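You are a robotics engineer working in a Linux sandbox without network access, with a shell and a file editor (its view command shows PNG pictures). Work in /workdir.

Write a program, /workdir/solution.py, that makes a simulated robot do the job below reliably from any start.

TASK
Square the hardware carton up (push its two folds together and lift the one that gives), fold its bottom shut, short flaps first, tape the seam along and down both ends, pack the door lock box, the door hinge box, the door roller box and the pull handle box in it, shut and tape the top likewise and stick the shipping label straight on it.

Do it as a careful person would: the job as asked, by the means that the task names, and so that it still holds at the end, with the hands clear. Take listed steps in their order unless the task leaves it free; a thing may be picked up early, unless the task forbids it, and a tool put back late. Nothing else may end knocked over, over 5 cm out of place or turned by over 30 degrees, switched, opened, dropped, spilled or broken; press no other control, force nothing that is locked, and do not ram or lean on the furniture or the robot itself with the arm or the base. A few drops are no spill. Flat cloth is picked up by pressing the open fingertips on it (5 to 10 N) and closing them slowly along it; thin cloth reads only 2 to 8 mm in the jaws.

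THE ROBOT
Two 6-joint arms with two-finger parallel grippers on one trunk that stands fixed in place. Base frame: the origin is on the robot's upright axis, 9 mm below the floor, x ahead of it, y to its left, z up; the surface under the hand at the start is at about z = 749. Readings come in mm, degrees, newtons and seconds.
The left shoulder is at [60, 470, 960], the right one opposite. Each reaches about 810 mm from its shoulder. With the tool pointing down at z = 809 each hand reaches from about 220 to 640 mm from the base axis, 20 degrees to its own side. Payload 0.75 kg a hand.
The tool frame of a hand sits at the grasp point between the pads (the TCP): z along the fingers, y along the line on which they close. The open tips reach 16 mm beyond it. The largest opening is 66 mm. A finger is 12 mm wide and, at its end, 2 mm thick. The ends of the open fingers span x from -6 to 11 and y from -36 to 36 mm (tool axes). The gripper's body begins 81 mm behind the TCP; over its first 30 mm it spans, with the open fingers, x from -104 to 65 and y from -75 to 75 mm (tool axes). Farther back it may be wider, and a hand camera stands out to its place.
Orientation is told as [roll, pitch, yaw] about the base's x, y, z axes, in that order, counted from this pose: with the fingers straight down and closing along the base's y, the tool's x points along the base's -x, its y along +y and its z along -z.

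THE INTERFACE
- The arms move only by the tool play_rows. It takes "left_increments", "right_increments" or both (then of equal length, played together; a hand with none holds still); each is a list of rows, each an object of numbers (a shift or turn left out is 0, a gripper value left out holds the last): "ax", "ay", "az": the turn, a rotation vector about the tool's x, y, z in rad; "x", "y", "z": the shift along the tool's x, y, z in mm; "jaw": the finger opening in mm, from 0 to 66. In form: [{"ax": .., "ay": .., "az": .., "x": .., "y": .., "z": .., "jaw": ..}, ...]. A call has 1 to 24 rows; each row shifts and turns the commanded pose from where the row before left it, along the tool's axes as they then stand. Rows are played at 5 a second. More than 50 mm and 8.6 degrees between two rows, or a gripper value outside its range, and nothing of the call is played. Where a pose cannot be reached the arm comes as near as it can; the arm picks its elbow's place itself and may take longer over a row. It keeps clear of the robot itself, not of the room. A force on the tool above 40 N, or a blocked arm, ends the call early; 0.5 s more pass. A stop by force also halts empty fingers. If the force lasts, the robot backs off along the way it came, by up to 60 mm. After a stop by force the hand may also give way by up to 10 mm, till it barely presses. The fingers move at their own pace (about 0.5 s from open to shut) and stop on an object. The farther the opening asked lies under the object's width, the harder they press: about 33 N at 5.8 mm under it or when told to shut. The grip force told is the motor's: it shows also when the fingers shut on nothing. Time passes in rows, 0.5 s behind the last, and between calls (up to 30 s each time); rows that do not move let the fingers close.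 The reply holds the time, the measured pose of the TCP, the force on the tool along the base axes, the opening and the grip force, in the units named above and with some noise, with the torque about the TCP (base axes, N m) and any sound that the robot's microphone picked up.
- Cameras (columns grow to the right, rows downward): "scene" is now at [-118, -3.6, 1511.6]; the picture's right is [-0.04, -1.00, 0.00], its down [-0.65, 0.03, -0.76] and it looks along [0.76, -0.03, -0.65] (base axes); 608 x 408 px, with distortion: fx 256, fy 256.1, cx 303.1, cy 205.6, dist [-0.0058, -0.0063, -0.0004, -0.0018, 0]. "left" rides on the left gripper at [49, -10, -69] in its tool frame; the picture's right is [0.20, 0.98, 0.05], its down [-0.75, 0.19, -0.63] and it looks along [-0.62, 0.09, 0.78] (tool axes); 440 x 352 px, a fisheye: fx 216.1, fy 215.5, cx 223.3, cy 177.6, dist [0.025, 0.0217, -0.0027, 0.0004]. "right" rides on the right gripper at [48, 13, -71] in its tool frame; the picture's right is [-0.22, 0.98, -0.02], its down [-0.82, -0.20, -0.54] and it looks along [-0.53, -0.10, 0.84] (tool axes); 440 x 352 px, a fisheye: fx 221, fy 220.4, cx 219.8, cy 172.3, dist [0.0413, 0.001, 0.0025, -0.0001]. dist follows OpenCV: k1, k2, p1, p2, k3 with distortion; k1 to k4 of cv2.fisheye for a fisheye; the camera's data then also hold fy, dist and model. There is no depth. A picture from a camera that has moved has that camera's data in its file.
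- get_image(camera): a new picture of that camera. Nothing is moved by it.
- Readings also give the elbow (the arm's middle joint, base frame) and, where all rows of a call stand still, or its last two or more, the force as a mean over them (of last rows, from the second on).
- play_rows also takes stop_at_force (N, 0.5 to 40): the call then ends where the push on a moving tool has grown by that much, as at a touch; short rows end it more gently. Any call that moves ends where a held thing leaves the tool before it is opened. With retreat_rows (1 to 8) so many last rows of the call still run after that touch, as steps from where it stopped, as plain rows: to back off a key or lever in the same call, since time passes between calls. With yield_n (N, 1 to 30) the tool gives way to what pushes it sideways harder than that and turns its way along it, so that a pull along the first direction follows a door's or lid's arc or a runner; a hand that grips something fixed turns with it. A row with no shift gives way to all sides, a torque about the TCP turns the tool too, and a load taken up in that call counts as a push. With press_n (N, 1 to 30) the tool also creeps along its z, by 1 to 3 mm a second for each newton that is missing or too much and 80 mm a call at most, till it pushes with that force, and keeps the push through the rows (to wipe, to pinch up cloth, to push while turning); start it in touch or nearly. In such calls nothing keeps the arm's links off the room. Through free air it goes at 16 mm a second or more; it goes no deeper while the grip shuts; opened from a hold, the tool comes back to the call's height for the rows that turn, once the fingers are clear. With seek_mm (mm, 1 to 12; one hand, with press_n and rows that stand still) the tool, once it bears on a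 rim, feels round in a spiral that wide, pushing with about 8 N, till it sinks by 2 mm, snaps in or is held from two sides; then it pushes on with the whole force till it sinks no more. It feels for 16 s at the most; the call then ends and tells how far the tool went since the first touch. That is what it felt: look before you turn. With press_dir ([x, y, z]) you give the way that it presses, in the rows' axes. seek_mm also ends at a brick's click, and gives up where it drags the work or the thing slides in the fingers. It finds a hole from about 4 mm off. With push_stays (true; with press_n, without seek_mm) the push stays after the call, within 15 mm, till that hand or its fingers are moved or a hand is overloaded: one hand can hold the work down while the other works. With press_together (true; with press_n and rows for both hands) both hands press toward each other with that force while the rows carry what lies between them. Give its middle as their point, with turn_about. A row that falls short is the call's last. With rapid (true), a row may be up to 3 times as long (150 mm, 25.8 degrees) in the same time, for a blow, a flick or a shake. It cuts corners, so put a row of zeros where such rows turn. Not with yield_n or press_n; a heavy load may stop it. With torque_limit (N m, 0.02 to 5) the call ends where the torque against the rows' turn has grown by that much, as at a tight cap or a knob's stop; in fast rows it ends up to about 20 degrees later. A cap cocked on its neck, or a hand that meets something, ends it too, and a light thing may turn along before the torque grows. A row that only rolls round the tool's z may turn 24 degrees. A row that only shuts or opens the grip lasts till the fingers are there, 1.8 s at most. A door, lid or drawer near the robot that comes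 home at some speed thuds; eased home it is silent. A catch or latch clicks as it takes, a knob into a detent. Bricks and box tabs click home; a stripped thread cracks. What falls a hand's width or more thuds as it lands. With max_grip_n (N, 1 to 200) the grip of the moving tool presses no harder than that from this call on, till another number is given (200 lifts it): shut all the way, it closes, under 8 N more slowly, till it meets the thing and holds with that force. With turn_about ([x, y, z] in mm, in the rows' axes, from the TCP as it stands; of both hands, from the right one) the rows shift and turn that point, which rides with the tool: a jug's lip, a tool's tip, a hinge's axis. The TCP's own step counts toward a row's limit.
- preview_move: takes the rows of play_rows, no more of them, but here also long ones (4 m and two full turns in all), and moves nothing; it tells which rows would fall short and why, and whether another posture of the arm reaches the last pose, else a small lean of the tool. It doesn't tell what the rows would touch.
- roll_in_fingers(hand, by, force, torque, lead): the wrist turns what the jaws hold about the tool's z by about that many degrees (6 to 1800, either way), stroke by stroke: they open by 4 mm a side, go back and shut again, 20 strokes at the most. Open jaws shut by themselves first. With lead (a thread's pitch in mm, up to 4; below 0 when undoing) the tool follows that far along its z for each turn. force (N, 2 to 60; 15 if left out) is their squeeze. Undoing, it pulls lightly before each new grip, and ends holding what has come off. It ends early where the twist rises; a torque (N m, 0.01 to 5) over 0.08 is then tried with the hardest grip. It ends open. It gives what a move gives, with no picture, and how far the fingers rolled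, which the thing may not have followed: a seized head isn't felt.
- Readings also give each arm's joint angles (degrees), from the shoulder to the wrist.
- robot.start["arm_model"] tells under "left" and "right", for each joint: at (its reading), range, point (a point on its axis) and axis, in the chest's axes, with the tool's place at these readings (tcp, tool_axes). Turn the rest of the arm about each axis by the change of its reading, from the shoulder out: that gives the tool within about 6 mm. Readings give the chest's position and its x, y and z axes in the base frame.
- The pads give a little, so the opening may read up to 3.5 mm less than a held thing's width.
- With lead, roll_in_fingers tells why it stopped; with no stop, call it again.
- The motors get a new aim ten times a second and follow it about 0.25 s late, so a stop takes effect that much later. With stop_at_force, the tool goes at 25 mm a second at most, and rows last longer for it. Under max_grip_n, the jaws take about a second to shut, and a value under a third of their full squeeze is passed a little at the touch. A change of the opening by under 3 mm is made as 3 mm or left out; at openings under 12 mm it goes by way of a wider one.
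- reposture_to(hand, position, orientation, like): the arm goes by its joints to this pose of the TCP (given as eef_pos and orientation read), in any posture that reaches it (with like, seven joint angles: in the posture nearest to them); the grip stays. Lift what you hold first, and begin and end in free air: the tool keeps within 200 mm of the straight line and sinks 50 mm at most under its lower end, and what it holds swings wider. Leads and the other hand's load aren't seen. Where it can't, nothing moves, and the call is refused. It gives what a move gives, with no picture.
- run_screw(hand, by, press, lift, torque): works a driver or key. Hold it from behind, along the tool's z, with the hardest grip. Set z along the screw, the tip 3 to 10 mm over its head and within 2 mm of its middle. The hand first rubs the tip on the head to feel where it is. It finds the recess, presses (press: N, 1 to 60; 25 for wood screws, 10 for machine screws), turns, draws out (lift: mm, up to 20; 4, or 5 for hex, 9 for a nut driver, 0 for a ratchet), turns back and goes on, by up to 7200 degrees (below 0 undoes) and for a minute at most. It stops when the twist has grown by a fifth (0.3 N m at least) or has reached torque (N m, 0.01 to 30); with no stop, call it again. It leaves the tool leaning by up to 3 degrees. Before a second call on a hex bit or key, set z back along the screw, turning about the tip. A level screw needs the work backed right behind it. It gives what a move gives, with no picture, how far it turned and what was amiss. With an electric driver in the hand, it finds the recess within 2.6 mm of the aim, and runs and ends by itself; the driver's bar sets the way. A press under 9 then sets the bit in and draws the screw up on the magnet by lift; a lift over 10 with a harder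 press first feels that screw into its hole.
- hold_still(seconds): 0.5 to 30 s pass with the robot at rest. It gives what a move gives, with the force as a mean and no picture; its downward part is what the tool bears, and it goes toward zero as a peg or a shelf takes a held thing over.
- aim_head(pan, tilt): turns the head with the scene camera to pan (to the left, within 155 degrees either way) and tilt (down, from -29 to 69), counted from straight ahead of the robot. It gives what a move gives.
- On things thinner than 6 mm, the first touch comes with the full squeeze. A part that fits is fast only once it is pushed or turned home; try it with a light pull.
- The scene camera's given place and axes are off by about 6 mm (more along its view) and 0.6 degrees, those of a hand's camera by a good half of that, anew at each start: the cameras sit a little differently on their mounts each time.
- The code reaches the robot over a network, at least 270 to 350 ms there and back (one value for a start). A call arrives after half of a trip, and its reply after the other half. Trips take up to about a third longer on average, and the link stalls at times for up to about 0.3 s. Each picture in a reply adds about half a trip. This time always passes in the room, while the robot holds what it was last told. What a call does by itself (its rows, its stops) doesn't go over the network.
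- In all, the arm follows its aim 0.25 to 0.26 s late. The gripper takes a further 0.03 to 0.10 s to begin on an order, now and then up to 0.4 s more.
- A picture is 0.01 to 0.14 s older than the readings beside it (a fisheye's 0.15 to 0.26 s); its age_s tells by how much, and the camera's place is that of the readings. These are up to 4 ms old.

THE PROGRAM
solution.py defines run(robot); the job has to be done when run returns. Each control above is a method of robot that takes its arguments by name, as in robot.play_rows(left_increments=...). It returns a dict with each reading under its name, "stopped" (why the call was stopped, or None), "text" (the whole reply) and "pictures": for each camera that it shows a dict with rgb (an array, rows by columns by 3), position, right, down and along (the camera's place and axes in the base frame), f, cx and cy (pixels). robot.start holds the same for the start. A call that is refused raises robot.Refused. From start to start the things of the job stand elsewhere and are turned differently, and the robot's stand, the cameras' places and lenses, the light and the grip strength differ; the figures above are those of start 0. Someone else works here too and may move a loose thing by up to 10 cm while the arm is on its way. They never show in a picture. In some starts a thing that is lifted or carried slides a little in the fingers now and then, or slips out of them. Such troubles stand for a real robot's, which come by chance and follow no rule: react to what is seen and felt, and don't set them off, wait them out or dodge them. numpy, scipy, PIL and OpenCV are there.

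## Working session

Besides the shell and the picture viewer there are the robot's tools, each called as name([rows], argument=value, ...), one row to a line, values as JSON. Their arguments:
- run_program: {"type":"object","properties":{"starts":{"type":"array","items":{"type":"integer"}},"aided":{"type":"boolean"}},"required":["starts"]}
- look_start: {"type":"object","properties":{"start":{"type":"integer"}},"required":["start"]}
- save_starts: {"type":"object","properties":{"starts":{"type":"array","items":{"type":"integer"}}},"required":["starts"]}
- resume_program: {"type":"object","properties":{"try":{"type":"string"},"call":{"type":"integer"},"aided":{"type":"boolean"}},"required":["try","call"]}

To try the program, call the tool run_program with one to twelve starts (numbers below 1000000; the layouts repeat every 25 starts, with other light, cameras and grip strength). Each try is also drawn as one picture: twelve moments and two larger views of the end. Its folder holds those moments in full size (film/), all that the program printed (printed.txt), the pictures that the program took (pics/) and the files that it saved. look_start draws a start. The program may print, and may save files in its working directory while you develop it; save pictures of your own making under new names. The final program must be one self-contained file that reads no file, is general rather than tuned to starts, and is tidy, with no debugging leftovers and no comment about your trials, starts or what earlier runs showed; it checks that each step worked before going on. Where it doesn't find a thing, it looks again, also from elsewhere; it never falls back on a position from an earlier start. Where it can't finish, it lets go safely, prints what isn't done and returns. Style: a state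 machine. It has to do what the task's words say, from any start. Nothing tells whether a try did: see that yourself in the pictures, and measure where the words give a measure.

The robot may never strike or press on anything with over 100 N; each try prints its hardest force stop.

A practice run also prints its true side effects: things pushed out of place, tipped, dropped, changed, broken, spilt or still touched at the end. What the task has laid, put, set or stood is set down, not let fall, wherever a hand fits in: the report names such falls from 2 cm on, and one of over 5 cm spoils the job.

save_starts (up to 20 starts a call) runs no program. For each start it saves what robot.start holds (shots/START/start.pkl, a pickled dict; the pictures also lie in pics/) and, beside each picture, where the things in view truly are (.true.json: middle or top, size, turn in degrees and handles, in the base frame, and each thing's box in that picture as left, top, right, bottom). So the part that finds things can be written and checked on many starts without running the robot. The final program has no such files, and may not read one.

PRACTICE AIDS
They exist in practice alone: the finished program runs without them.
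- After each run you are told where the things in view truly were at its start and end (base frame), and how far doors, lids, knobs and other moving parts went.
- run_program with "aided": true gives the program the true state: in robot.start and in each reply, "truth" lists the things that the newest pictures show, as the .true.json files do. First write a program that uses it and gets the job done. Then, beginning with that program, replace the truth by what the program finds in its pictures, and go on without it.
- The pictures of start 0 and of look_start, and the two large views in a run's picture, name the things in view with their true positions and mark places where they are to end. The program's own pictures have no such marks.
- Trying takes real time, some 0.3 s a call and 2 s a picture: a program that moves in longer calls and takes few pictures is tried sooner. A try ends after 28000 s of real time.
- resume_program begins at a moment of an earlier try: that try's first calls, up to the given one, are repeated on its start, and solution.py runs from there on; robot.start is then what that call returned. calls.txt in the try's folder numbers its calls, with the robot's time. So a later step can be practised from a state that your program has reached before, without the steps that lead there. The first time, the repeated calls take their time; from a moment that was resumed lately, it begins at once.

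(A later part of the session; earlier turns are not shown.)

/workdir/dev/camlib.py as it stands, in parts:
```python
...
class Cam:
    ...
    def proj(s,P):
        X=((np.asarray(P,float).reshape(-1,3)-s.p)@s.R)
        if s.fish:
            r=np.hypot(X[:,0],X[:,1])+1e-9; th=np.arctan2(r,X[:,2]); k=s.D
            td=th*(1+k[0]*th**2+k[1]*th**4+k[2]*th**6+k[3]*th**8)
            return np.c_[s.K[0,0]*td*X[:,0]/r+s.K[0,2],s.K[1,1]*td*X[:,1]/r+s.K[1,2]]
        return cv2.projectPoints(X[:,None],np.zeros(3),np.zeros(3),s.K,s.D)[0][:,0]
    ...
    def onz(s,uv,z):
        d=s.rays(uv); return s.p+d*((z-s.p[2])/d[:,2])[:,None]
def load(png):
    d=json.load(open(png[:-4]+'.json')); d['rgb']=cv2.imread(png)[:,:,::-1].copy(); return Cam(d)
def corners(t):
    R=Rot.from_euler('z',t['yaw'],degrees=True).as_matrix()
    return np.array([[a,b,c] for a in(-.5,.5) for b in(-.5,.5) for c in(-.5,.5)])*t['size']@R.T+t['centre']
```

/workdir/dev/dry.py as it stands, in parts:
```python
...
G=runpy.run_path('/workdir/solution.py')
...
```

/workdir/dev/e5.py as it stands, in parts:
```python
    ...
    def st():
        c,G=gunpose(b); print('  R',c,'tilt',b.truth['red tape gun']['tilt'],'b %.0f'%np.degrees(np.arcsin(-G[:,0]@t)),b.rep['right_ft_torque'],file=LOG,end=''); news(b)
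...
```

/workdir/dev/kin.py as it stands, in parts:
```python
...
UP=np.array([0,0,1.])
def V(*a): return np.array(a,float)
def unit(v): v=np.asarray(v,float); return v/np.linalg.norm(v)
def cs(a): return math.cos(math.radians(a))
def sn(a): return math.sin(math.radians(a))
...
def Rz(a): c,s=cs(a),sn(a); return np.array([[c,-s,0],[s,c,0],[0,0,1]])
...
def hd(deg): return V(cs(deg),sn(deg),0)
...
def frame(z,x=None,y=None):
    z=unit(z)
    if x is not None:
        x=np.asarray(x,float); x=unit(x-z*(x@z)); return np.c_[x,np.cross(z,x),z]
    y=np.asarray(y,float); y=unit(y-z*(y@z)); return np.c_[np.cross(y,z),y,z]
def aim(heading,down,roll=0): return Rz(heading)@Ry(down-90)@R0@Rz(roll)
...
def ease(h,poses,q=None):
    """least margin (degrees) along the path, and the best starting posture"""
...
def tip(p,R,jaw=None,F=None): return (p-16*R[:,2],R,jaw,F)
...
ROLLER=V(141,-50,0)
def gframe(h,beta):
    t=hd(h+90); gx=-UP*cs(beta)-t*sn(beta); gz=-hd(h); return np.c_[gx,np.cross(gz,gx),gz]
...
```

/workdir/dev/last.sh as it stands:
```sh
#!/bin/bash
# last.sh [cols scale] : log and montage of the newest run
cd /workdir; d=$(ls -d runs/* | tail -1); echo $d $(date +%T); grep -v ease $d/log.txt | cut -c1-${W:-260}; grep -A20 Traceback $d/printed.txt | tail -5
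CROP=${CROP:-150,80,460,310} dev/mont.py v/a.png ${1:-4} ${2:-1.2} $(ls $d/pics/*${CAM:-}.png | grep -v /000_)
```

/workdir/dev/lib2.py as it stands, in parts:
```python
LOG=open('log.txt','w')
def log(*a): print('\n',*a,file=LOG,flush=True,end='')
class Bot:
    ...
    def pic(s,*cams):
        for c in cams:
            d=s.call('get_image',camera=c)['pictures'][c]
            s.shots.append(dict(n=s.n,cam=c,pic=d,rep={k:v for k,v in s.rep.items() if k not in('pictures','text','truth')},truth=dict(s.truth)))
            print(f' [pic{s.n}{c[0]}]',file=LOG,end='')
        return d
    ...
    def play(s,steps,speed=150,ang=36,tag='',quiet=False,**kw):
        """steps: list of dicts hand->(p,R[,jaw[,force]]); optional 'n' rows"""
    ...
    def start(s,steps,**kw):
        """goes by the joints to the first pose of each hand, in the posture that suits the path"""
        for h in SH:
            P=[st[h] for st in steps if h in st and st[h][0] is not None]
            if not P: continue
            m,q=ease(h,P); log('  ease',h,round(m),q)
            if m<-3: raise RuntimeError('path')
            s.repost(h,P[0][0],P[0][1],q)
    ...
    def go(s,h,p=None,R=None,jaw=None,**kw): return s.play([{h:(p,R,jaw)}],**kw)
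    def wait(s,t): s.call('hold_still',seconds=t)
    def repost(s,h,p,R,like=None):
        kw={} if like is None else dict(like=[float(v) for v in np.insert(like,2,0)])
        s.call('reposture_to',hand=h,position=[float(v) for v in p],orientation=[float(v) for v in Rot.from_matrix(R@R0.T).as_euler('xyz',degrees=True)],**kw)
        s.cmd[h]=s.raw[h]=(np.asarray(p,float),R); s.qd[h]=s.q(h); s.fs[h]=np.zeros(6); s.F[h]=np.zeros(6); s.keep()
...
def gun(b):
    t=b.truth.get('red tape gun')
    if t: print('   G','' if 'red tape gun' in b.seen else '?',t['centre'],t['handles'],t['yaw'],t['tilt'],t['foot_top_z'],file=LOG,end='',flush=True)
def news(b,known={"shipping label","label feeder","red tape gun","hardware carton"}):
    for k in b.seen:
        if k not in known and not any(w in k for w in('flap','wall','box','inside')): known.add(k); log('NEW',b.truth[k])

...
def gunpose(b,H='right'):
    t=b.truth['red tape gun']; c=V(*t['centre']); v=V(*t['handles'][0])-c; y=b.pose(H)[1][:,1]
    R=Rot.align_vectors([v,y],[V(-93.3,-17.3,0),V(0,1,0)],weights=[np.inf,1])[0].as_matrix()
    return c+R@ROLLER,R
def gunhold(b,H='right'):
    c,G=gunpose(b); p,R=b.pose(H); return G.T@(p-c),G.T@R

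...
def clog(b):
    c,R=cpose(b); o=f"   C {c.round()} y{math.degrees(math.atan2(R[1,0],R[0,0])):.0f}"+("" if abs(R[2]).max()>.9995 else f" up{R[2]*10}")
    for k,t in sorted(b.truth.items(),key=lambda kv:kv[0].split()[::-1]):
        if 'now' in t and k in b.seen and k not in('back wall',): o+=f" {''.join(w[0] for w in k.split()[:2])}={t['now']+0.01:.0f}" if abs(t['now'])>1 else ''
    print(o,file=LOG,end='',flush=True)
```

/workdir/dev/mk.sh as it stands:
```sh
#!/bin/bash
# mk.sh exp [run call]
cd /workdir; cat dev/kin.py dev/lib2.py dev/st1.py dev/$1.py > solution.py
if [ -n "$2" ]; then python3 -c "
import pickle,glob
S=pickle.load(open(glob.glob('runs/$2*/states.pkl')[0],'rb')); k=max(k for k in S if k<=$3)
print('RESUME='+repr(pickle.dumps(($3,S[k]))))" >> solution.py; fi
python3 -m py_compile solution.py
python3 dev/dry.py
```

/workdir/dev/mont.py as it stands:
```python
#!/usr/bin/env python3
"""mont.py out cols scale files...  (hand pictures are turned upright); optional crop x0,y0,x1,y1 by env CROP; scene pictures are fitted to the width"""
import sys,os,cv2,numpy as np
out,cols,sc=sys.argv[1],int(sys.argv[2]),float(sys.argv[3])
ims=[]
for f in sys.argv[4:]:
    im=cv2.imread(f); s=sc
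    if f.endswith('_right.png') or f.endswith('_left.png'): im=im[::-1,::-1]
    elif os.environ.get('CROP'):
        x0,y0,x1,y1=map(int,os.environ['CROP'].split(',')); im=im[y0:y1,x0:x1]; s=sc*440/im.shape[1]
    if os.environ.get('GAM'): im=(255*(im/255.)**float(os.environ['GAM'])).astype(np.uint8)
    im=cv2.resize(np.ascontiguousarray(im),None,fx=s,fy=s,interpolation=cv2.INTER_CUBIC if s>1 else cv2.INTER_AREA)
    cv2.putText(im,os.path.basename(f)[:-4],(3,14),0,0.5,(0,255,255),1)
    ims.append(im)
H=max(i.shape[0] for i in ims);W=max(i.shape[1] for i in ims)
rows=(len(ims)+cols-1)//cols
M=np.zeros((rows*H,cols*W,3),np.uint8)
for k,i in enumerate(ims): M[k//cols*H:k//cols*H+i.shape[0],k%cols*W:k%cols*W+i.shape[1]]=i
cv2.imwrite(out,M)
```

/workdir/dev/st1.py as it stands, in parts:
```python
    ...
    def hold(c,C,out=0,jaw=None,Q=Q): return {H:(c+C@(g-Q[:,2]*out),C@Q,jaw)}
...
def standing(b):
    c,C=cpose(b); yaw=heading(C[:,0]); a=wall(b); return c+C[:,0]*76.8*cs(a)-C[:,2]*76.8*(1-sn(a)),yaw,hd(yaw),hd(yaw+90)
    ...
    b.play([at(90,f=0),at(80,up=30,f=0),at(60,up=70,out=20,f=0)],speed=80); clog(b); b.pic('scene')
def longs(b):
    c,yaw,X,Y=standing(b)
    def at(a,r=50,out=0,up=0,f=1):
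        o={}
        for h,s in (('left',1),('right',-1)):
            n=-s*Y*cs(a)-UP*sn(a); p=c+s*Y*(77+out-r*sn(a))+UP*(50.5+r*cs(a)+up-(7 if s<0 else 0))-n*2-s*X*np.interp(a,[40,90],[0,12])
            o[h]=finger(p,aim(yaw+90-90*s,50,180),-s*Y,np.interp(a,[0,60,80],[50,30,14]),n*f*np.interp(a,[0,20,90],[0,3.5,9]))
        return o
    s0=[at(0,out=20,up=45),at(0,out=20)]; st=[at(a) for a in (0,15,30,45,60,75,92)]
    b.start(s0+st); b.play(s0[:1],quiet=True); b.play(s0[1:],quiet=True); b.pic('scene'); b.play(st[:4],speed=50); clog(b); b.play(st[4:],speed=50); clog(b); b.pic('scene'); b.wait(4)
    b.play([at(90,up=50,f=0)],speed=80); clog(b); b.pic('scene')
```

```bash
cd /workdir && CROP=190,100,430,300 dev/last.sh 3 0.8
```

```text
runs/030_start7 23:03:42

 #46  |l 418,8,983 e24,16,7 P-6,-4,-4 g36.6 |r 342,-41,977 e-12,6,9 P6,2,-12 g37.1   C [377. -17. 876.] y-72 bb=17 fb=26 lb=85 rb=82 bt=4 ft=-1 lw=89 rw=89
 #47  |l 417,15,972 e32,14,33 P8,-17,-28 g17.6 |r 348,-37,964 e-15,18,32 P4,1,-34 g20.0   C [375. -13. 876.] y-70 bb=33 fb=50 lb=88 rb=86 ft=1 lw=89 rw=89 [pic48s]
 #50  |l 414,18,990 e28,18,0 P-5,0,5 g15.2 |r 343,-47,978 e-20,8,-6 P3,-2,5 g15.0   C [376. -19. 885.] y-65 up[  0.1 -10.    0.7] bb=22 fb=45 lb=85 rb=88 bt=-1 lw=91 rw=91 [pic51s]
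```

View /workdir/v/a.png

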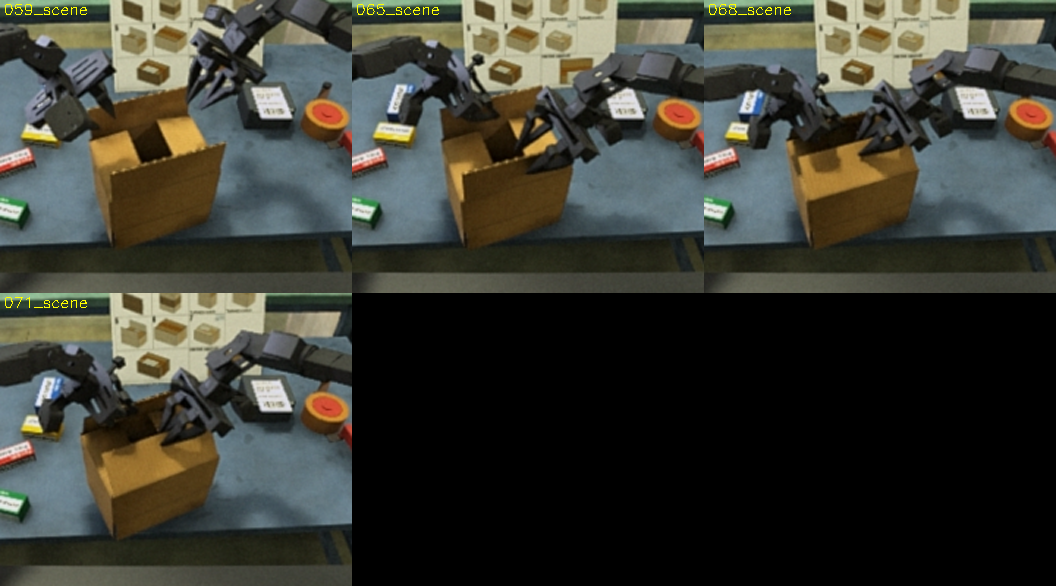

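```bash
cd /workdir && cat dev/e5.py; python3 - <<'E'
s=open('dev/st1.py').read()
i=s.index('def longs(b):')
s=s[:i]+'''def longs(b):
    c,yaw,X,Y=standing(b)
    def at(a,r=52,out=0,up=0,f=1):
        o={}
        for h,s in (('left',1),('right',-1)):
            n=-s*Y*cs(a)-UP*sn(a); p=c+s*Y*(77+out-r*sn(a))+UP*(50.5+r*cs(a)+up-(7 if s<0 else 0))-n*3
            o[h]=tip(p,aim(yaw+90-90*s-20,50,180),0,n*f*np.interp(a,[0,15,90],[0,5,9]))
        return o
    s0=[at(0,out=35,up=45),at(0,out=35)]; st=[at(a) for a in (0,15,30,45,60,75,90)]
    b.start(s0+st); b.play(s0[:1],quiet=True); b.play(s0[1:],quiet=True); b.play(st[:3],speed=50); clog(b); b.play(st[3:5],speed=50); clog(b); b.play(st[5:],speed=50); clog(b); b.pic('scene'); b.wait(8)
    b.play([at(60,f=0),at(40,f=0),at(40,up=50,f=0)],speed=80); clog(b); b.pic('scene')
def holddown(b,x=-20):
    c,yaw,X,Y=standing(b); R=aim(yaw,50,180); p=c+X*x+UP*52
    b.play([{'right':(b.cmd['right'][0]+X*150,None)},{'left':tip(p+UP*70,R,66)},{'left':tip(p+UP*33,R,66)},{'left':tip(p+UP*15,R,50,-UP*10),'speed':30},{'left':tip(p,R,40,-UP*20),'speed':30}]); clog(b); b.pic('scene','left')
'''
open('dev/st1.py','w').write(s)
E
echo "def main(b): longs(b); holddown(b)" > dev/e6.py; dev/mk.sh e6 029 40
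```

```text
H='right'
def main(b):
    news(b); hold=list(gunhold(b))
    def gp(c,beta,F=0):
        G=gframe(hh,beta); return {H:(c+G@hold[0],G@hold[1],None,UP*(4-F))}
    def st():
        c,G=gunpose(b); print('  R',c,'tilt',b.truth['red tape gun']['tilt'],'b %.0f'%np.degrees(np.arcsin(-G[:,0]@t)),b.rep['right_ft_torque'],file=LOG,end=''); news(b)
    b.play([{'left':tip(V(440,140,800),aim(-40,70)),H:(V(380,-200,1080),None,None,UP*4)},{'left':tip(V(465,195,800),aim(-115,70))},{'left':tip(V(465,195,767),aim(-115,70))+(-UP*5,)}],speed=60); b.carton()
    b.play([{'left':tip(V(400,30,767),aim(-80,70))+(-UP*5,)}],speed=60); b.carton()
    b.play([{'left':tip(V(400,30,767),aim(-80,70))+(-UP*10,)}],speed=60); b.carton()
    w=V(*b.truth['left wall']['centre']); yaw=b.truth['inside']['yaw']; log(w,yaw)
    b.play([{'left':tip(V(400,30,790),aim(-80,70))},{'left':tip(w-hd(yaw)*65+UP*30,aim(yaw,45))},{'left':tip(w-hd(yaw)*65+UP*8,aim(yaw,45))+(-UP*10,)}],speed=60); b.carton()
    hh=yaw+180; t=hd(hh+90); c=w+UP*16+t*0
    jgo(b,H,*gp(c+UP*60,20)[H][:2],F=UP*4); st(); hold[:]=gunhold(b)
    for be in (20,55,-30):
        b.play([gp(c+UP*30,be)],speed=100); st(); hold[:]=gunhold(b)
        b.play([gp(c+UP*5,be),{**gp(c,be,16),'n':6}],speed=60); st()
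        for s in (20,45,80): b.play([gp(c+t*s,be,16)],speed=30); st()
        b.play([gp(c+t*80+UP*30,be)],speed=30); st()
        b.pic('scene','left'); b.carton()
   ease left 8 [ 35.3  42.2  40.   32.9  74.7 123.1]
   ease right 34 [ 49.9   1.  105.   34.6  47.  121.9]
```

resume_program(try="029_start7", call=40, aided=true)

```text
start 7: the program ran to its end; ended at 209 s after 14 calls; force stops 0; side effects: hp carton back bottom is still touched; hp carton front bottom is still touched; picture: runs/031_start7/film.png
truly, at the start (base frame, mm): hardware carton middle [399.0, 17.0, 751.0], turned -87.0 degrees; door lock box middle [693.0, 240.0, 769.0], turned 177.0 degrees; hardware carton inside top [354.0, 15.0, 828.0], turned -87.0 degrees; door hinge box middle [576.0, 241.0, 765.0], turned 81.0 degrees; door roller box middle [345.0, 280.0, 770.0], turned -104.0 degrees; pull handle box middle [482.0, 303.0, 764.0], turned 116.0 degrees; shipping label middle [639.0, -331.0, 825.0], turned -88.0 degrees; hardware carton back bottom flap middle [317.0, -136.0, 760.0], turned to 0.0 degrees (shut 90.0, open 0.0); hardware carton front bottom flap middle [310.0, 13.0, 751.0], turned to 0.0 degrees (shut 90.0, open 0.0); hardware carton left bottom flap middle [312.0, 44.0, 758.0], turned to 0.0 degrees (shut 90.0, open 0.0); hardware carton left wall middle [397.0, 48.0, 758.0], turned to 2.0 degrees (shut 90.0, open 0.0); hardware carton back wall middle [406.0, -132.0, 760.0], turned to 178.0 degrees (shut 90.0, open 0.0); hardware carton left top flap middle [482.0, 52.0, 758.0], turned to 0.0 degrees (shut 90.0, open 0.0); hardware carton back top flap middle [494.0, -128.0, 760.0], turned to 0.0 degrees (shut 90.0, open 0.0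); hardware carton front top flap middle [487.0, 22.0, 751.0], turned to 0.0 degrees (shut 90.0, open 0.0)
truly, at the end (base frame, mm): hardware carton middle [297.0, -50.0, 876.0], turned -71.0 degrees; door lock box middle [693.0, 240.0, 769.0], turned 177.0 degrees; hardware carton inside top [370.0, -25.0, 921.0], turned -71.0 degrees; door hinge box middle [576.0, 241.0, 765.0], turned 81.0 degrees; door roller box middle [345.0, 280.0, 770.0], turned -104.0 degrees; pull handle box middle [482.0, 303.0, 764.0], turned 116.0 degrees; shipping label middle [639.0, -331.0, 825.0], turned -88.0 degrees; hardware carton left bottom flap middle [347.0, 38.0, 923.0], turned to 90.3 degrees (shut 90.0, open 0.0); hardware carton front bottom flap middle [333.0, -37.0, 926.0], turned to 90.3 degrees (shut 90.0, open 0.0); hardware carton back bottom flap middle [408.0, -17.0, 926.0], turned to 90.4 degrees (shut 90.0, open 0.0); hardware carton left wall middle [336.0, 74.0, 876.0], turned to 88.3 degrees (shut 90.0, open 0.0); hardware carton right bottom flap middle [393.0, -92.0, 923.0], turned to 90.1 degrees (shut 90.0, open 0.0); hardware carton back wall middle [444.0, -4.0, 876.0], turned to 91.7 degrees (shut 90.0, open 0.0); hardware carton right wall middle [405.0, -128.0, 876.0], turned to 88.3 degrees (shut 90.0, open 0.0); hardware carton left top flap middle [336.0, 74.0, 791.0], turned to -0.0 degrees (shut 90.0, open 0.0); hardware carton front top flap middle [298.0, -49.0, 787.0], turned to 1.6 degrees (shut 90.0, open 0.0)
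truly, parts that move: hardware carton back bottom flap turns from 90 (shut) to 0 (open) degrees: 0 at the start, -1 to 90.4 on the way, 90.4 at the end; hardware carton front bottom flap turns from 90 (shut) to 0 (open) degrees: 0 at the start, -0.9 to 90.3 on the way, 90.3 at the end; hardware carton left bottom flap turns from 90 (shut) to 0 (open) degrees: 0 at the start, 0 to 90.3 on the way, 90.3 at the end; hardware carton left wall turns from 90 (shut) to 0 (open) degrees: 2 at the start, 2 to 89.6 on the way, 88.3 at the end; hardware carton back wall turns from 90 (shut) to 0 (open) degrees: 178 at the start, 90.4 to 178 on the way, 91.7 at the end; hardware carton left top flap turns from 90 (shut) to 0 (open) degrees: 0 at the start, 0 to 0 on the way, -0 at the end; hardware carton back top flap turns from 90 (shut) to 0 (open) degrees: 0 at the start, 0 to 10.8 on the way, 0.3 at the end; hardware carton front top flap turns from 90 (shut) to 0 (open) degrees: 0 at the start, -8.4 to 1.6 on the way, 1.6 at the end
```

```bash
cd /workdir && CROP=190,100,430,300 dev/last.sh 3 0.8
```

```text
runs/031_start7 23:05:55

 #45  |l 436,10,985 e11,8,0 P-5,-3,-1 g0.0 |r 314,-52,978 e-10,3,0 P6,1,-4 g0.0   C [373. -21. 876.] y-73 bb=19 fb=24 lb=84 rb=82 bt=2 lw=90 rw=90
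 #46  |l 440,18,983 e34,23,16 P-4,-9,-10 g0.0 |r 328,-42,976 e-15,6,16 P9,6,-19 g0.0   C [384. -14. 876.] y-73 bb=24 fb=29 lb=85 rb=83 bt=11 ft=-8 lw=90 rw=90
 #47  |l 400,-3,942 e2,5,0 P2,-5,-13 g0.0 |r 348,-44,936 e-3,2,1 P1,1,-11 g0.0   C [370. -22. 876.] y-71 bb=90 fb=90 lb=90 rb=90 ft=2 lw=89 rw=89 [pic48s]
 #50  |l 417,0,1028 e-1,1,-2 P0,0,2 g0.0 |r 331,-53,1021 e0,0,-3 P-1,-2,2 g0.0   C [370. -25. 876.] y-71 bb=53 fb=53 lb=88 rb=88 ft=1 lw=89 rw=89 [pic51s]
 #52  |l 356,3,941 e-5,2,1 P6,-10,-27 g39.4 |r 380,-194,1025 e0,1,1 P0,0,1 g0.0   C [370. -25. 876.] y-71 bb=90 fb=90 lb=90 rb=90 ft=2 lw=88 rw=88 [pic53s] [pic54l]
```

View /workdir/v/a.png

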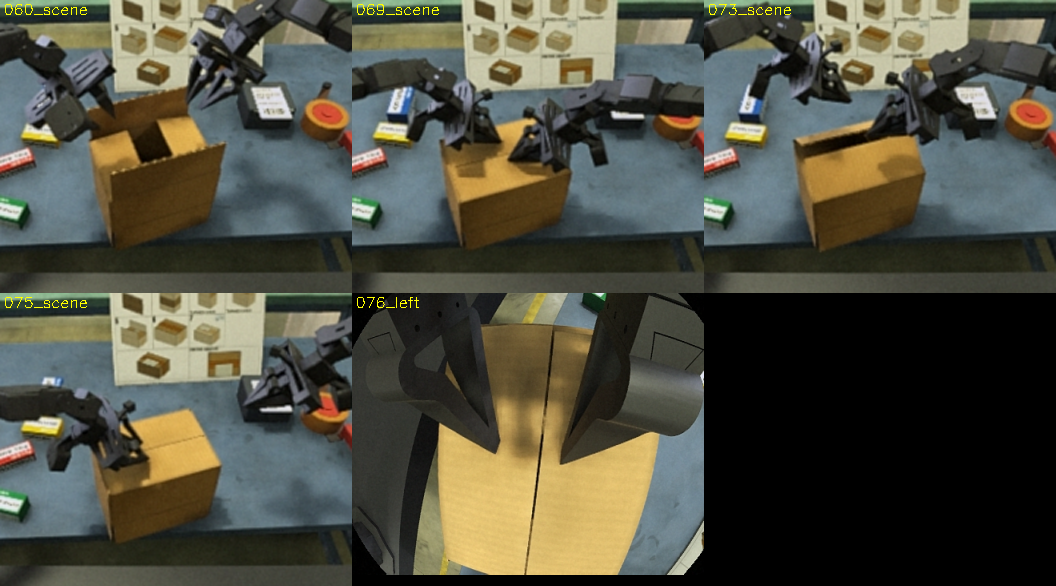

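```bash
cd /workdir && cat >> dev/st1.py <<'E'
def ghold(phi,flip=1,gx=-49): return V(gx,-17,0)-ROLLER,frame([sn(phi),0,-cs(phi)],x=-flip*V(cs(phi),0,sn(phi)))
def gat(c,G,hold,jaw=None,F=None):
    if F is not None: F=np.r_[F,np.cross(-G@hold[0]/1000,F)]
    return (c+G@hold[0],G@hold[1],jaw,F)
def takegun(b,phi=36):
    H='right'; t=b.truth['red tape gun']; G=Rz(t['yaw']); c=V(*t['centre'])+G@ROLLER; hold=ghold(phi)
    s=[{H:gat(c+UP*120+G[:,0]*40,G,hold,60)},{H:gat(c+UP*60-G[:,0]*30,G,hold,60)},{H:gat(c-UP*2,G,hold,60),'speed':50},{H:gat(c-UP*2,G,hold,0),'n':5}]
    b.start(s); b.play(s[:1]); b.pic(H); b.play(s[1:]); gun(b)
    b.load[H]=(4.3,hold[1].T@(V(25,0,0)-ROLLER-hold[0]))
    b.play([{H:gat(c+UP*200,G,hold)}],speed=80); gun(b); p,R=gunhold(b); log('hold',p+ROLLER,R[:,2]*10)
def seam(u,r=12.5,hx=108.6,hz=52.3):
    """roller centre (X,z) and inward normal at path length u from the right edge"""
    q=r*math.pi/2
    if u<=0: return hx+r,hz+u,0
    if u<q: a=90*u/q; return hx+r*cs(a),hz+r*sn(a),a
    if u<=q+2*hx: return hx-(u-q),hz+r,90
    if u<2*q+2*hx: a=90+90*(u-q-2*hx)/q; return -hx+r*cs(a),hz+r*sn(a),a
    return -hx-r,hz-(u-2*q-2*hx),180
def roll(cart,hold,u,beta,out=0,F=0,y=0):
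    c,yaw,X,Y=cart; x,z,a=seam(u); n=X*cs(a)+UP*sn(a)
    return gat(c+X*x+UP*z+n*out+Y*y,gframe(yaw+90,beta),hold,None,-n*F)
def glog(b,cart):
    c,yaw,X,Y=cart; r,G=gunpose(b); d=r-c
    print(f"  R{'' if 'red tape gun' in b.seen else '?'} {d@X:.0f},{d@Y:.0f},{d[2]:.0f} b{math.degrees(math.asin(G[:,0]@X)):.0f} side{math.degrees(math.asin(G[2,2])):.0f} steer{math.degrees(math.asin(G[:,2]@X)):.0f}",file=LOG,end=''); news(b)
E
cat > /tmp/t.py <<'E'
exec(open('/workdir/dev/kin.py').read()); exec(open('/workdir/dev/st1.py').read())
for z in (876.5,802):
  cart=(V(370,-25,z),-71,hd(-71),hd(19))
  for phi in (0,20,42):
    for flip in (1,-1):
        print(z,phi,flip,[round(ease('right',[roll(cart,ghold(phi,flip),u,be) for u in (-45,0,20,237,257,300)])[0]) for be in (-30,0,15,30,45,60,75)])
E
python3 /tmp/t.py
```

```text
876.5 0 1 [17, 37, 26, 12, -99, -99, -99]
876.5 0 -1 [35, 37, 26, 12, -99, -99, -99]
876.5 20 1 [-52, 25, 10, -99, -99, -99, -99]
876.5 20 -1 [0, 25, 10, -99, -99, -99, -99]
876.5 42 1 [-44, 12, -99, -99, -99, -99, -99]
876.5 42 -1 [16, 12, -99, -99, -99, -99, -99]
802 0 1 [14, 34, 27, 16, -4, -99, -99]
802 0 -1 [35, 34, 27, 16, -4, -99, -99]
802 20 1 [-29, 26, 20, -99, -99, -99, -99]
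802 20 -1 [16, 26, 20, -99, -99, -99, -99]
802 42 1 [-79, 24, -99, -99, -99, -99, -99]
802 42 -1 [3, 24, -99, -99, -99, -99, -99]
```

```bash
cd /workdir && cat > dev/e6.py <<'E'
def main(b):
    H='right'; cart=standing(b); news(b); b.repost(H,V(430,-380,1050),aim(0,80)); takegun(b); hold=ghold(42)
    be=0
    P=[{H:roll(cart,hold,0,be,out=90)}]+[{H:roll(cart,hold,u,be)} for u in (-45,0,20,120)]
    b.start(P); b.play([{H:roll(cart,hold,-40,be,out=35)}]); glog(b,cart); hold=gunhold(b); log('hold',hold[0]+ROLLER,hold[1][:,2]*10)
    b.play([{H:roll(cart,hold,-40,be,out=15)}]); glog(b,cart); b.pic('scene','left',H)
E
dev/mk.sh e6 031 54
```

```text
   ease right 3 [ -2.8  14.9 110.6  21.8  20.6 -31. ]
   ease right 17 [  33.3  -11.4  104.1  -16.2   41.4 -158. ]
 #63 right far |r 631,163,1010 e0,0,0 P0,0,0 g65.9 <<>>
```

resume_program(try="031_start7", call=54, aided=true)

```text
start 7: the program crashed; ended at 211 s after 1 calls; force stops 0; side effects: hp carton back bottom is still touched; hp carton front bottom is still touched; picture: runs/032_start7/film.png
truly, at the start (base frame, mm): hardware carton middle [399.0, 17.0, 751.0], turned -87.0 degrees; door lock box middle [693.0, 240.0, 769.0], turned 177.0 degrees; hardware carton inside top [354.0, 15.0, 828.0], turned -87.0 degrees; door hinge box middle [576.0, 241.0, 765.0], turned 81.0 degrees; door roller box middle [345.0, 280.0, 770.0], turned -104.0 degrees; pull handle box middle [482.0, 303.0, 764.0], turned 116.0 degrees; shipping label middle [639.0, -331.0, 825.0], turned -88.0 degrees; hardware carton back bottom flap middle [317.0, -136.0, 760.0], turned to 0.0 degrees (shut 90.0, open 0.0); hardware carton front bottom flap middle [310.0, 13.0, 751.0], turned to 0.0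 degrees (shut 90.0, open 0.0); hardware carton left bottom flap middle [312.0, 44.0, 758.0], turned to 0.0 degrees (shut 90.0, open 0.0); hardware carton left wall middle [397.0, 48.0, 758.0], turned to 2.0 degrees (shut 90.0, open 0.0); hardware carton back wall middle [406.0, -132.0, 760.0], turned to 178.0 degrees (shut 90.0, open 0.0); hardware carton left top flap middle [482.0, 52.0, 758.0], turned to 0.0 degrees (shut 90.0, open 0.0); hardware carton back top flap middle [494.0, -128.0, 760.0], turned to 0.0 degrees (shut 90.0, open 0.0); hardware carton front top flap middle [487.0, 22.0, 751.0], turned to 0.0 degrees (shut 90.0, open 0.0)
truly, at the end (base frame, mm): hardware carton middle [297.0, -50.0, 876.0], turned -71.0 degrees; door lock box middle [693.0, 240.0, 769.0], turned 177.0 degrees; hardware carton inside top [370.0, -25.0, 921.0], turned -71.0 degrees; door hinge box middle [576.0, 241.0, 765.0], turned 81.0 degrees; door roller box middle [345.0, 280.0, 770.0], turned -104.0 degrees; pull handle box middle [482.0, 303.0, 764.0], turned 116.0 degrees; shipping label middle [639.0, -331.0, 825.0], turned -88.0 degrees; hardware carton left bottom flap middle [347.0, 38.0, 923.0], turned to 90.3 degrees (shut 90.0, open 0.0); hardware carton front bottom flap middle [333.0, -37.0, 926.0], turned to 90.3 degrees (shut 90.0, open 0.0); hardware carton back bottom flap middle [408.0, -17.0, 926.0], turned to 90.4 degrees (shut 90.0, open 0.0); hardware carton left wall middle [336.0, 74.0, 876.0], turned to 88.3 degrees (shut 90.0, open 0.0); hardware carton right bottom flap middle [393.0, -92.0, 923.0], turned to 90.1 degrees (shut 90.0, open 0.0); hardware carton back wall middle [444.0, -4.0, 876.0], turned to 91.7 degrees (shut 90.0, open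 0.0); hardware carton right wall middle [405.0, -128.0, 876.0], turned to 88.3 degrees (shut 90.0, open 0.0); hardware carton left top flap middle [336.0, 74.0, 791.0], turned to -0.0 degrees (shut 90.0, open 0.0); hardware carton front top flap middle [298.0, -49.0, 787.0], turned to 1.6 degrees (shut 90.0, open 0.0)
truly, parts that move: hardware carton back bottom flap turns from 90 (shut) to 0 (open) degrees: 0 at the start, -1 to 90.4 on the way, 90.4 at the end; hardware carton front bottom flap turns from 90 (shut) to 0 (open) degrees: 0 at the start, -0.9 to 90.3 on the way, 90.3 at the end; hardware carton left bottom flap turns from 90 (shut) to 0 (open) degrees: 0 at the start, 0 to 90.3 on the way, 90.3 at the end; hardware carton left wall turns from 90 (shut) to 0 (open) degrees: 2 at the start, 2 to 89.6 on the way, 88.3 at the end; hardware carton back wall turns from 90 (shut) to 0 (open) degrees: 178 at the start, 90.4 to 178 on the way, 91.7 at the end; hardware carton left top flap turns from 90 (shut) to 0 (open) degrees: 0 at the start, 0 to 0 on the way, -0 at the end; hardware carton back top flap turns from 90 (shut) to 0 (open) degrees: 0 at the start, 0 to 10.8 on the way, 0.4 at the end; hardware carton front top flap turns from 90 (shut) to 0 (open) degrees: 0 at the start, -8.4 to 1.6 on the way, 1.6 at the end
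Traceback (most recent call last):
  File "solution.py", line 196, in run
    try: main(b)
         ~~~~^^^
  File "solution.py", line 332, in main
    H='right'; cart=standing(b); news(b); b.repost(H,V(430,-380,1050),aim(0,80)); takegun(b); hold=ghold(42)
                                                                                  ~~~~~~~^^^
  File "solution.py", line 312, in takegun
    H='right'; t=b.truth['red tape gun']; G=Rz(t['yaw']); c=V(*t['centre'])+G@ROLLER; hold=ghold(phi)
                 ~~~~~~~^^^^^^^^^^^^^^^^
KeyError: 'red tape gun'
```

```bash
cd /workdir && CROP=190,50,500,300 dev/last.sh 3 1.2
```

```text
runs/032_start7 23:07:48
                                                                                  ~~~~~~~^^^
  File "solution.py", line 312, in takegun
    H='right'; t=b.truth['red tape gun']; G=Rz(t['yaw']); c=V(*t['centre'])+G@ROLLER; hold=ghold(phi)
                 ~~~~~~~^^^^^^^^^^^^^^^^
KeyError: 'red tape gun'
```

View /workdir/v/a.png

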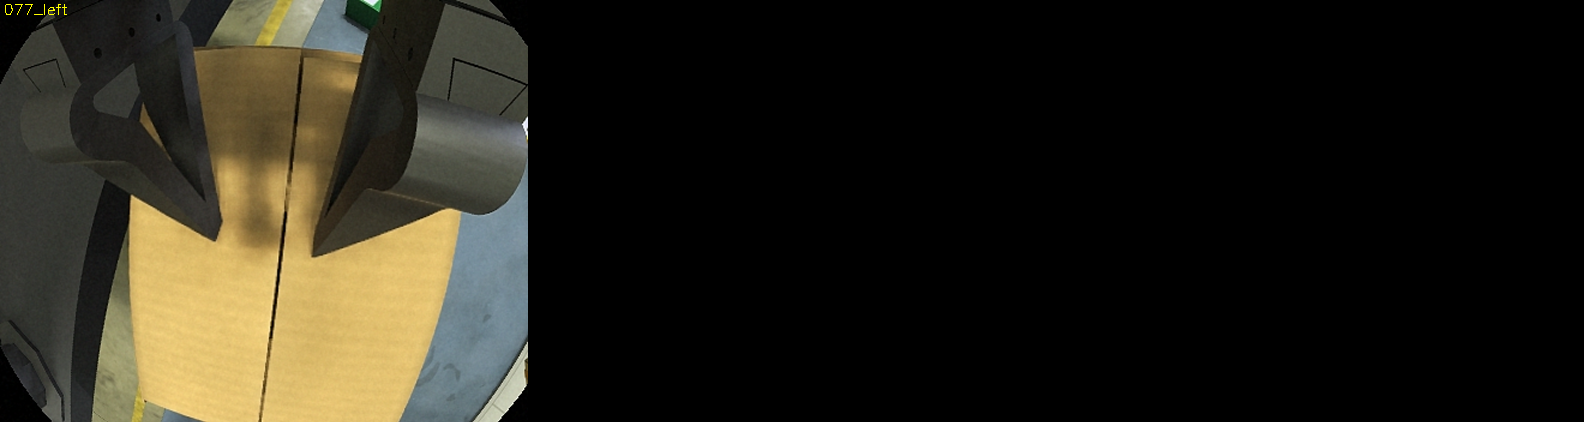

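```bash
cd /workdir && sed -i "s/b.repost(H,V(430,-380,1050),aim(0,80)); takegun(b)/b.call('aim_head',pan=-15,tilt=45); b.repost(H,V(430,-400,1000),aim(0,80)); b.pic(H,'scene'); takegun(b)/" dev/e6.py; dev/mk.sh e6 031 54
```

```text
   ease right 3 [ -2.8  14.9 110.6  21.8  20.6 -31. ]
   ease right 17 [  33.3  -11.4  104.1  -16.2   41.4 -158. ]
 #66 right far |r 631,163,1010 e0,0,0 P0,0,0 g65.9 <<>>
```

resume_program(try="031_start7", call=54, aided=true)

```text
start 7: the program crashed; ended at 213 s after 4 calls; force stops 0; side effects: hp carton back bottom is still touched; hp carton front bottom is still touched; picture: runs/033_start7/film.png
truly, at the start (base frame, mm): hardware carton middle [399.0, 17.0, 751.0], turned -87.0 degrees; door lock box middle [693.0, 240.0, 769.0], turned 177.0 degrees; hardware carton inside top [354.0, 15.0, 828.0], turned -87.0 degrees; door hinge box middle [576.0, 241.0, 765.0], turned 81.0 degrees; door roller box middle [345.0, 280.0, 770.0], turned -104.0 degrees; pull handle box middle [482.0, 303.0, 764.0], turned 116.0 degrees; shipping label middle [639.0, -331.0, 825.0], turned -88.0 degrees; hardware carton back bottom flap middle [317.0, -136.0, 760.0], turned to 0.0 degrees (shut 90.0, open 0.0); hardware carton front bottom flap middle [310.0, 13.0, 751.0], turned to 0.0 degrees (shut 90.0, open 0.0); hardware carton left bottom flap middle [312.0, 44.0, 758.0], turned to 0.0 degrees (shut 90.0, open 0.0); hardware carton left wall middle [397.0, 48.0, 758.0], turned to 2.0 degrees (shut 90.0, open 0.0); hardware carton back wall middle [406.0, -132.0, 760.0], turned to 178.0 degrees (shut 90.0, open 0.0); hardware carton left top flap middle [482.0, 52.0, 758.0], turned to 0.0 degrees (shut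 90.0, open 0.0); hardware carton back top flap middle [494.0, -128.0, 760.0], turned to 0.0 degrees (shut 90.0, open 0.0); hardware carton front top flap middle [487.0, 22.0, 751.0], turned to 0.0 degrees (shut 90.0, open 0.0)
truly, at the end (base frame, mm): hardware carton middle [297.0, -50.0, 876.0], turned -71.0 degrees; door lock box middle [693.0, 240.0, 769.0], turned 177.0 degrees; hardware carton inside top [370.0, -25.0, 921.0], turned -71.0 degrees; door hinge box middle [576.0, 241.0, 765.0], turned 81.0 degrees; door roller box middle [345.0, 280.0, 770.0], turned -104.0 degrees; pull handle box middle [482.0, 303.0, 764.0], turned 116.0 degrees; shipping label middle [639.0, -331.0, 825.0], turned -88.0 degrees; hardware carton left bottom flap middle [347.0, 38.0, 923.0], turned to 90.3 degrees (shut 90.0, open 0.0); hardware carton front bottom flap middle [333.0, -37.0, 926.0], turned to 90.3 degrees (shut 90.0, open 0.0); hardware carton back bottom flap middle [408.0, -17.0, 926.0], turned to 90.4 degrees (shut 90.0, open 0.0); hardware carton left wall middle [336.0, 74.0, 876.0], turned to 88.3 degrees (shut 90.0, open 0.0); hardware carton right bottom flap middle [393.0, -92.0, 923.0], turned to 90.1 degrees (shut 90.0, open 0.0); hardware carton back wall middle [444.0, -4.0, 876.0], turned to 91.7 degrees (shut 90.0, open 0.0); hardware carton right wall middle [405.0, -128.0, 876.0], turned to 88.3 degrees (shut 90.0, open 0.0); hardware carton left top flap middle [336.0, 74.0, 791.0], turned to -0.0 degrees (shut 90.0, open 0.0); hardware carton front top flap middle [298.0, -49.0, 787.0], turned to 1.6 degrees (shut 90.0, open 0.0)
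truly, parts that move: hardware carton back bottom flap turns from 90 (shut) to 0 (open) degrees: 0 at the start, 0 to 90.4 on the way, 90.4 at the end; hardware carton front bottom flap turns from 90 (shut) to 0 (open) degrees: 0 at the start, 0 to 90.3 on the way, 90.3 at the end; hardware carton left bottom flap turns from 90 (shut) to 0 (open) degrees: 0 at the start, 0 to 90.3 on the way, 90.3 at the end; hardware carton left wall turns from 90 (shut) to 0 (open) degrees: 2 at the start, 2 to 88.3 on the way, 88.3 at the end; hardware carton back wall turns from 90 (shut) to 0 (open) degrees: 178 at the start, 91.7 to 178 on the way, 91.7 at the end; hardware carton left top flap turns from 90 (shut) to 0 (open) degrees: 0 at the start, 0 to 0 on the way, -0 at the end; hardware carton back top flap turns from 90 (shut) to 0 (open) degrees: 0 at the start, 0 to 0 on the way, 0 at the end; hardware carton front top flap turns from 90 (shut) to 0 (open) degrees: 0 at the start, 0 to 1.6 on the way, 1.6 at the end
Traceback (most recent call last):
  File "solution.py", line 196, in run
    try: main(b)
         ~~~~^^^
  File "solution.py", line 332, in main
    H='right'; cart=standing(b); news(b); b.call('aim_head',pan=-15,tilt=45); b.repost(H,V(430,-400,1000),aim(0,80)); b.pic(H,'scene'); takegun(b); hold=ghold(42)
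                                                                                                                                        ~~~~~~~^^^
  File "solution.py", line 312, in takegun
    H='right'; t=b.truth['red tape gun']; G=Rz(t['yaw']); c=V(*t['centre'])+G@ROLLER; hold=ghold(phi)
                 ~~~~~~~^^^^^^^^^^^^^^^^
KeyError: 'red tape gun'
```

```bash
cd /workdir && CROP=130,50,440,330 dev/last.sh 3 1.1
```

```text
runs/033_start7 23:08:38
 [pic57r] [pic58s]
                                                                                                                                        ~~~~~~~^^^
  File "solution.py", line 312, in takegun
    H='right'; t=b.truth['red tape gun']; G=Rz(t['yaw']); c=V(*t['centre'])+G@ROLLER; hold=ghold(phi)
                 ~~~~~~~^^^^^^^^^^^^^^^^
KeyError: 'red tape gun'
```

View /workdir/v/a.png

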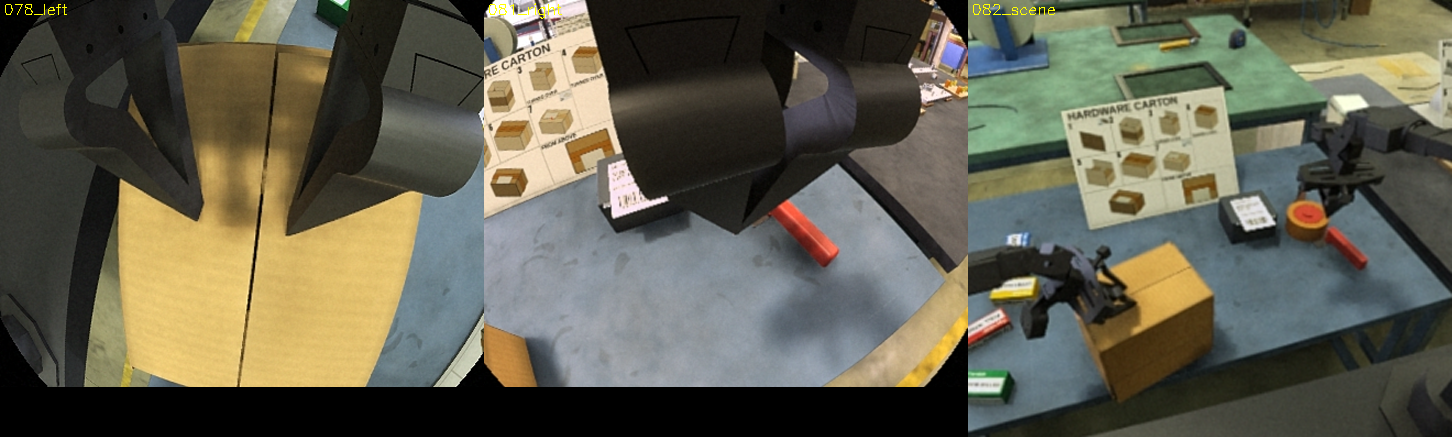

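```bash
cd /workdir && python3 - <<'E'
import json,glob,pickle
for s in range(20):
    n={t['name'] for f in glob.glob(f'shots/{s}/pics/*.true.json') for t in json.load(open(f))['things']}
    print(s,[k for k in n if 'carton' not in k and 'box' not in k],end='; ')
S=pickle.load(open('runs/033_start7/shots.pkl','rb')); print([k for k in S[-1]['truth'] if 'flap' not in k])
E
cat dev/camlib.py
```

```text
0 ['label feeder', 'shipping label']; 1 ['label feeder', 'shipping label']; 2 ['label feeder', 'shipping label']; 3 ['red tape gun', 'label feeder', 'shipping label']; 4 ['label feeder', 'shipping label']; 5 ['red tape gun', 'label feeder', 'shipping label']; 6 ['shipping label']; 7 ['shipping label']; 8 ['label feeder', 'shipping label']; 9 ['label feeder', 'shipping label']; 10 ['label feeder', 'shipping label']; 11 ['label feeder', 'shipping label']; 12 ['red tape gun', 'label feeder', 'shipping label']; 13 ['label feeder', 'shipping label']; 14 ['shipping label']; 15 ['red tape gun', 'shipping label']; 16 ['label feeder', 'shipping label']; 17 ['label feeder', 'shipping label']; 18 ['label feeder', 'shipping label']; 19 ['shipping label']; ['hardware carton', 'door lock box', 'inside', 'door hinge box', 'door roller box', 'pull handle box', 'shipping label', 'left wall', 'back wall', 'label feeder', 'leaflet', 'right wall']
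import numpy as np, cv2, json, pickle
from scipy.spatial.transform import Rotation as Rot
class Cam:
    def __init__(s,d):
        s.p=np.array(d['position'],float)
        R=np.array([d['right'],d['down'],d['along']],float).T
        u,_,vt=np.linalg.svd(R); s.R=u@vt
        s.K=np.array([[d['f'],0,d['cx']],[0,d.get('fy',d['f']),d['cy']],[0,0,1.]])
        s.D=np.array(d['dist'],float); s.fish=d['model']=='fisheye'; s.rgb=d.get('rgb')
    def proj(s,P):
        X=((np.asarray(P,float).reshape(-1,3)-s.p)@s.R)
        if s.fish:
            r=np.hypot(X[:,0],X[:,1])+1e-9; th=np.arctan2(r,X[:,2]); k=s.D
            td=th*(1+k[0]*th**2+k[1]*th**4+k[2]*th**6+k[3]*th**8)
            return np.c_[s.K[0,0]*td*X[:,0]/r+s.K[0,2],s.K[1,1]*td*X[:,1]/r+s.K[1,2]]
        return cv2.projectPoints(X[:,None],np.zeros(3),np.zeros(3),s.K,s.D)[0][:,0]
    def rays(s,uv):
        uv=np.asarray(uv,float).reshape(-1,1,2)
        n=(cv2.fisheye.undistortPoints(uv,s.K,s.D) if s.fish else cv2.undistortPoints(uv,s.K,s.D))[:,0]
        d=np.c_[n,np.ones(len(n))]@s.R.T
        return d/np.linalg.norm(d,axis=1)[:,None]
    def onz(s,uv,z):
        d=s.rays(uv); return s.p+d*((z-s.p[2])/d[:,2])[:,None]
def load(png):
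    d=json.load(open(png[:-4]+'.json')); d['rgb']=cv2.imread(png)[:,:,::-1].copy(); return Cam(d)
def corners(t):
    R=Rot.from_euler('z',t['yaw'],degrees=True).as_matrix()
    return np.array([[a,b,c] for a in(-.5,.5) for b in(-.5,.5) for c in(-.5,.5)])*t['size']@R.T+t['centre']
```

```bash
cd /workdir && python3 - <<'E'
import sys,pickle; sys.path.insert(0,'dev')
from camlib import *
S=pickle.load(open('runs/033_start7/shots.pkl','rb')); c=Cam(S[-1]['pic']); T=S[-1]['truth']
im=c.rgb.astype(float); m=((im[...,0]>2.3*im[...,1])&(im[...,0]>110)).astype(np.uint8)
n,l,st,ce=cv2.connectedComponentsWithStats(m)
for i in range(1,n):
    if st[i,4]>100: print(st[i],ce[i],c.onz(ce[i],808),c.onz(ce[i],788))
print(T['label feeder'],T['shipping label'],T['leaflet'])
o=cv2.resize(c.rgb[190:310,340:510,::-1],None,fx=6,fy=6,interpolation=cv2.INTER_CUBIC)
for p in c.proj(corners(T['shipping label'])): cv2.circle(o,tuple(((p+.5-[340,190])*6).astype(int)),3,(0,255,0),-1)
cv2.imwrite('v/a.png',o)
E
ls runs/016_start5/pics runs/017_start5/pics | head -40 | grep png | tr '\n' ' '
```

```text
[339 182  17  11 143] [347.41258741 186.81118881] [[ 612.94300004 -461.08726946  808.        ]] [[ 634.12695296 -473.6949132   788.        ]]
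{'name': 'label feeder', 'centre': [665.0, -330.0, 787.0], 'size': [120.0, 118.0, 75.0], 'yaw': -88.0, 'tilt': 0, 'foot_top_z': [750.0, 825.0]} {'name': 'shipping label', 'centre': [639.0, -331.0, 825.0], 'size': [76.0, 114.0, 0.0], 'yaw': -88.0, 'tilt': 0, 'foot_top_z': [824.0, 825.0]} {'name': 'leaflet', 'centre': [871.0, -134.0, 882.0], 'size': [420.0, 193.0, 265.0], 'yaw': -85.0, 'tilt': 0, 'foot_top_z': [750.0, 1015.0]}
000_left.png 000_right.png 000_scene.png 004_scene.png 006_right.png 009_right.png 011_right.png 014_right.png 000_left.png 000_right.png 000_scene.png 006_right.png 009_right.png 017_right.png 018_scene.png 022_right.png 023_scene.png 031_right.png 
```

View /workdir/v/a.png

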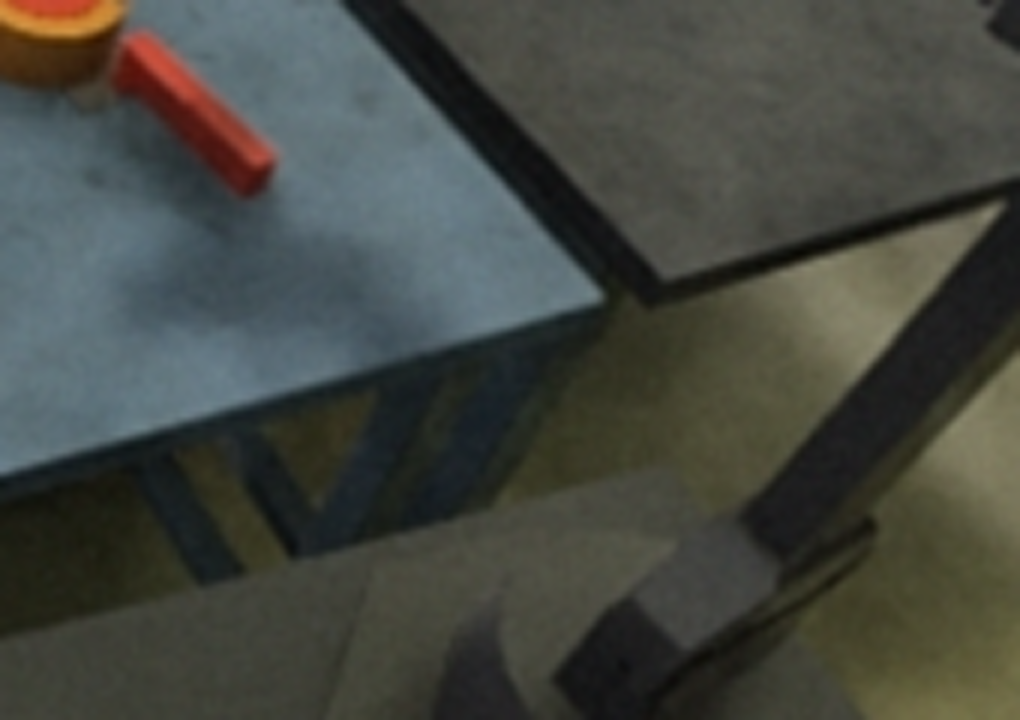

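```bash
cd /workdir && python3 - <<'E'
import sys,pickle; sys.path.insert(0,'dev')
from camlib import *
S=pickle.load(open('runs/033_start7/shots.pkl','rb')); c=Cam(S[-1]['pic']); T=S[-1]['truth']
P=c.onz([[362.8,196.5],[384.2,216.5]],795); d=P[0]-P[1]; print(P,np.degrees(np.arctan2(d[1],d[0])),np.linalg.norm(d))
im=c.rgb.astype(float); m=(im.min(2)>150).astype(np.uint8); m[:170]=0; m[:,:290]=0; m[:,335:]=0; m[215:]=0
ys,xs=np.nonzero(m); Q=c.onz(np.c_[xs,ys],825); print(cv2.minAreaRect(Q[:,:2].astype(np.float32)))
E
```

```text
[[ 558.27164736 -503.21660849  795.        ]
 [ 440.97495395 -530.3569077   795.        ]] 13.02792568008513 120.3956399842383
((667.2294921875, -316.2625427246094), (181.76609802246094, 85.81339263916016), 8.622547149658203)
```

```bash
cd /workdir && cat > dev/e6.py <<'E'
def main(b):
    H='right'; G=Rz(13); c=V(500,-517,779)-G@V(-93.3,-17.3,0)
    b.go(H,jaw=66)
    def look(target,hh,down,dist,roll=0):
        R=aim(hh,down,roll); p=c+G@target-R@(V(48,13,-71)+unit([-.68,-.15,.72])*dist); b.start([{H:(p,R)}]); b.pic(H); gun(b)
    look(V(-70,-17,0),0,50,200); look(V(90,-20,0),0,48,190); look(V(110,-30,0),40,30,190); look(V(110,-30,0),-35,30,200)
E
dev/mk.sh e6 033 58
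```

```text
   ease right 21 [ -6.4  19.2 148.   -8.9 -27.2   3.1] [pic61r]   G  [560.0, -450, 779] [[471.0, -483, 779]] 1
   ease right 3 [  1.1  34.4 112.7   4.5  -9.1  -3.6] [pic63r]   G  [560.0, -450, 779] [[471.0, -483, 779]] 10
   ease right 15 [ -22.5   55.2   88.3   91.8   50.2 -136.6] [pic65r]   G  [560.0, -450, 779] [[471.0, -483, 7
   ease right 15 [ 20.9  54.6  90.4 -98.8  46.5 139.2] [pic67r]   G  [560.0, -450, 779] [[471.0, -483, 779]] 1
```

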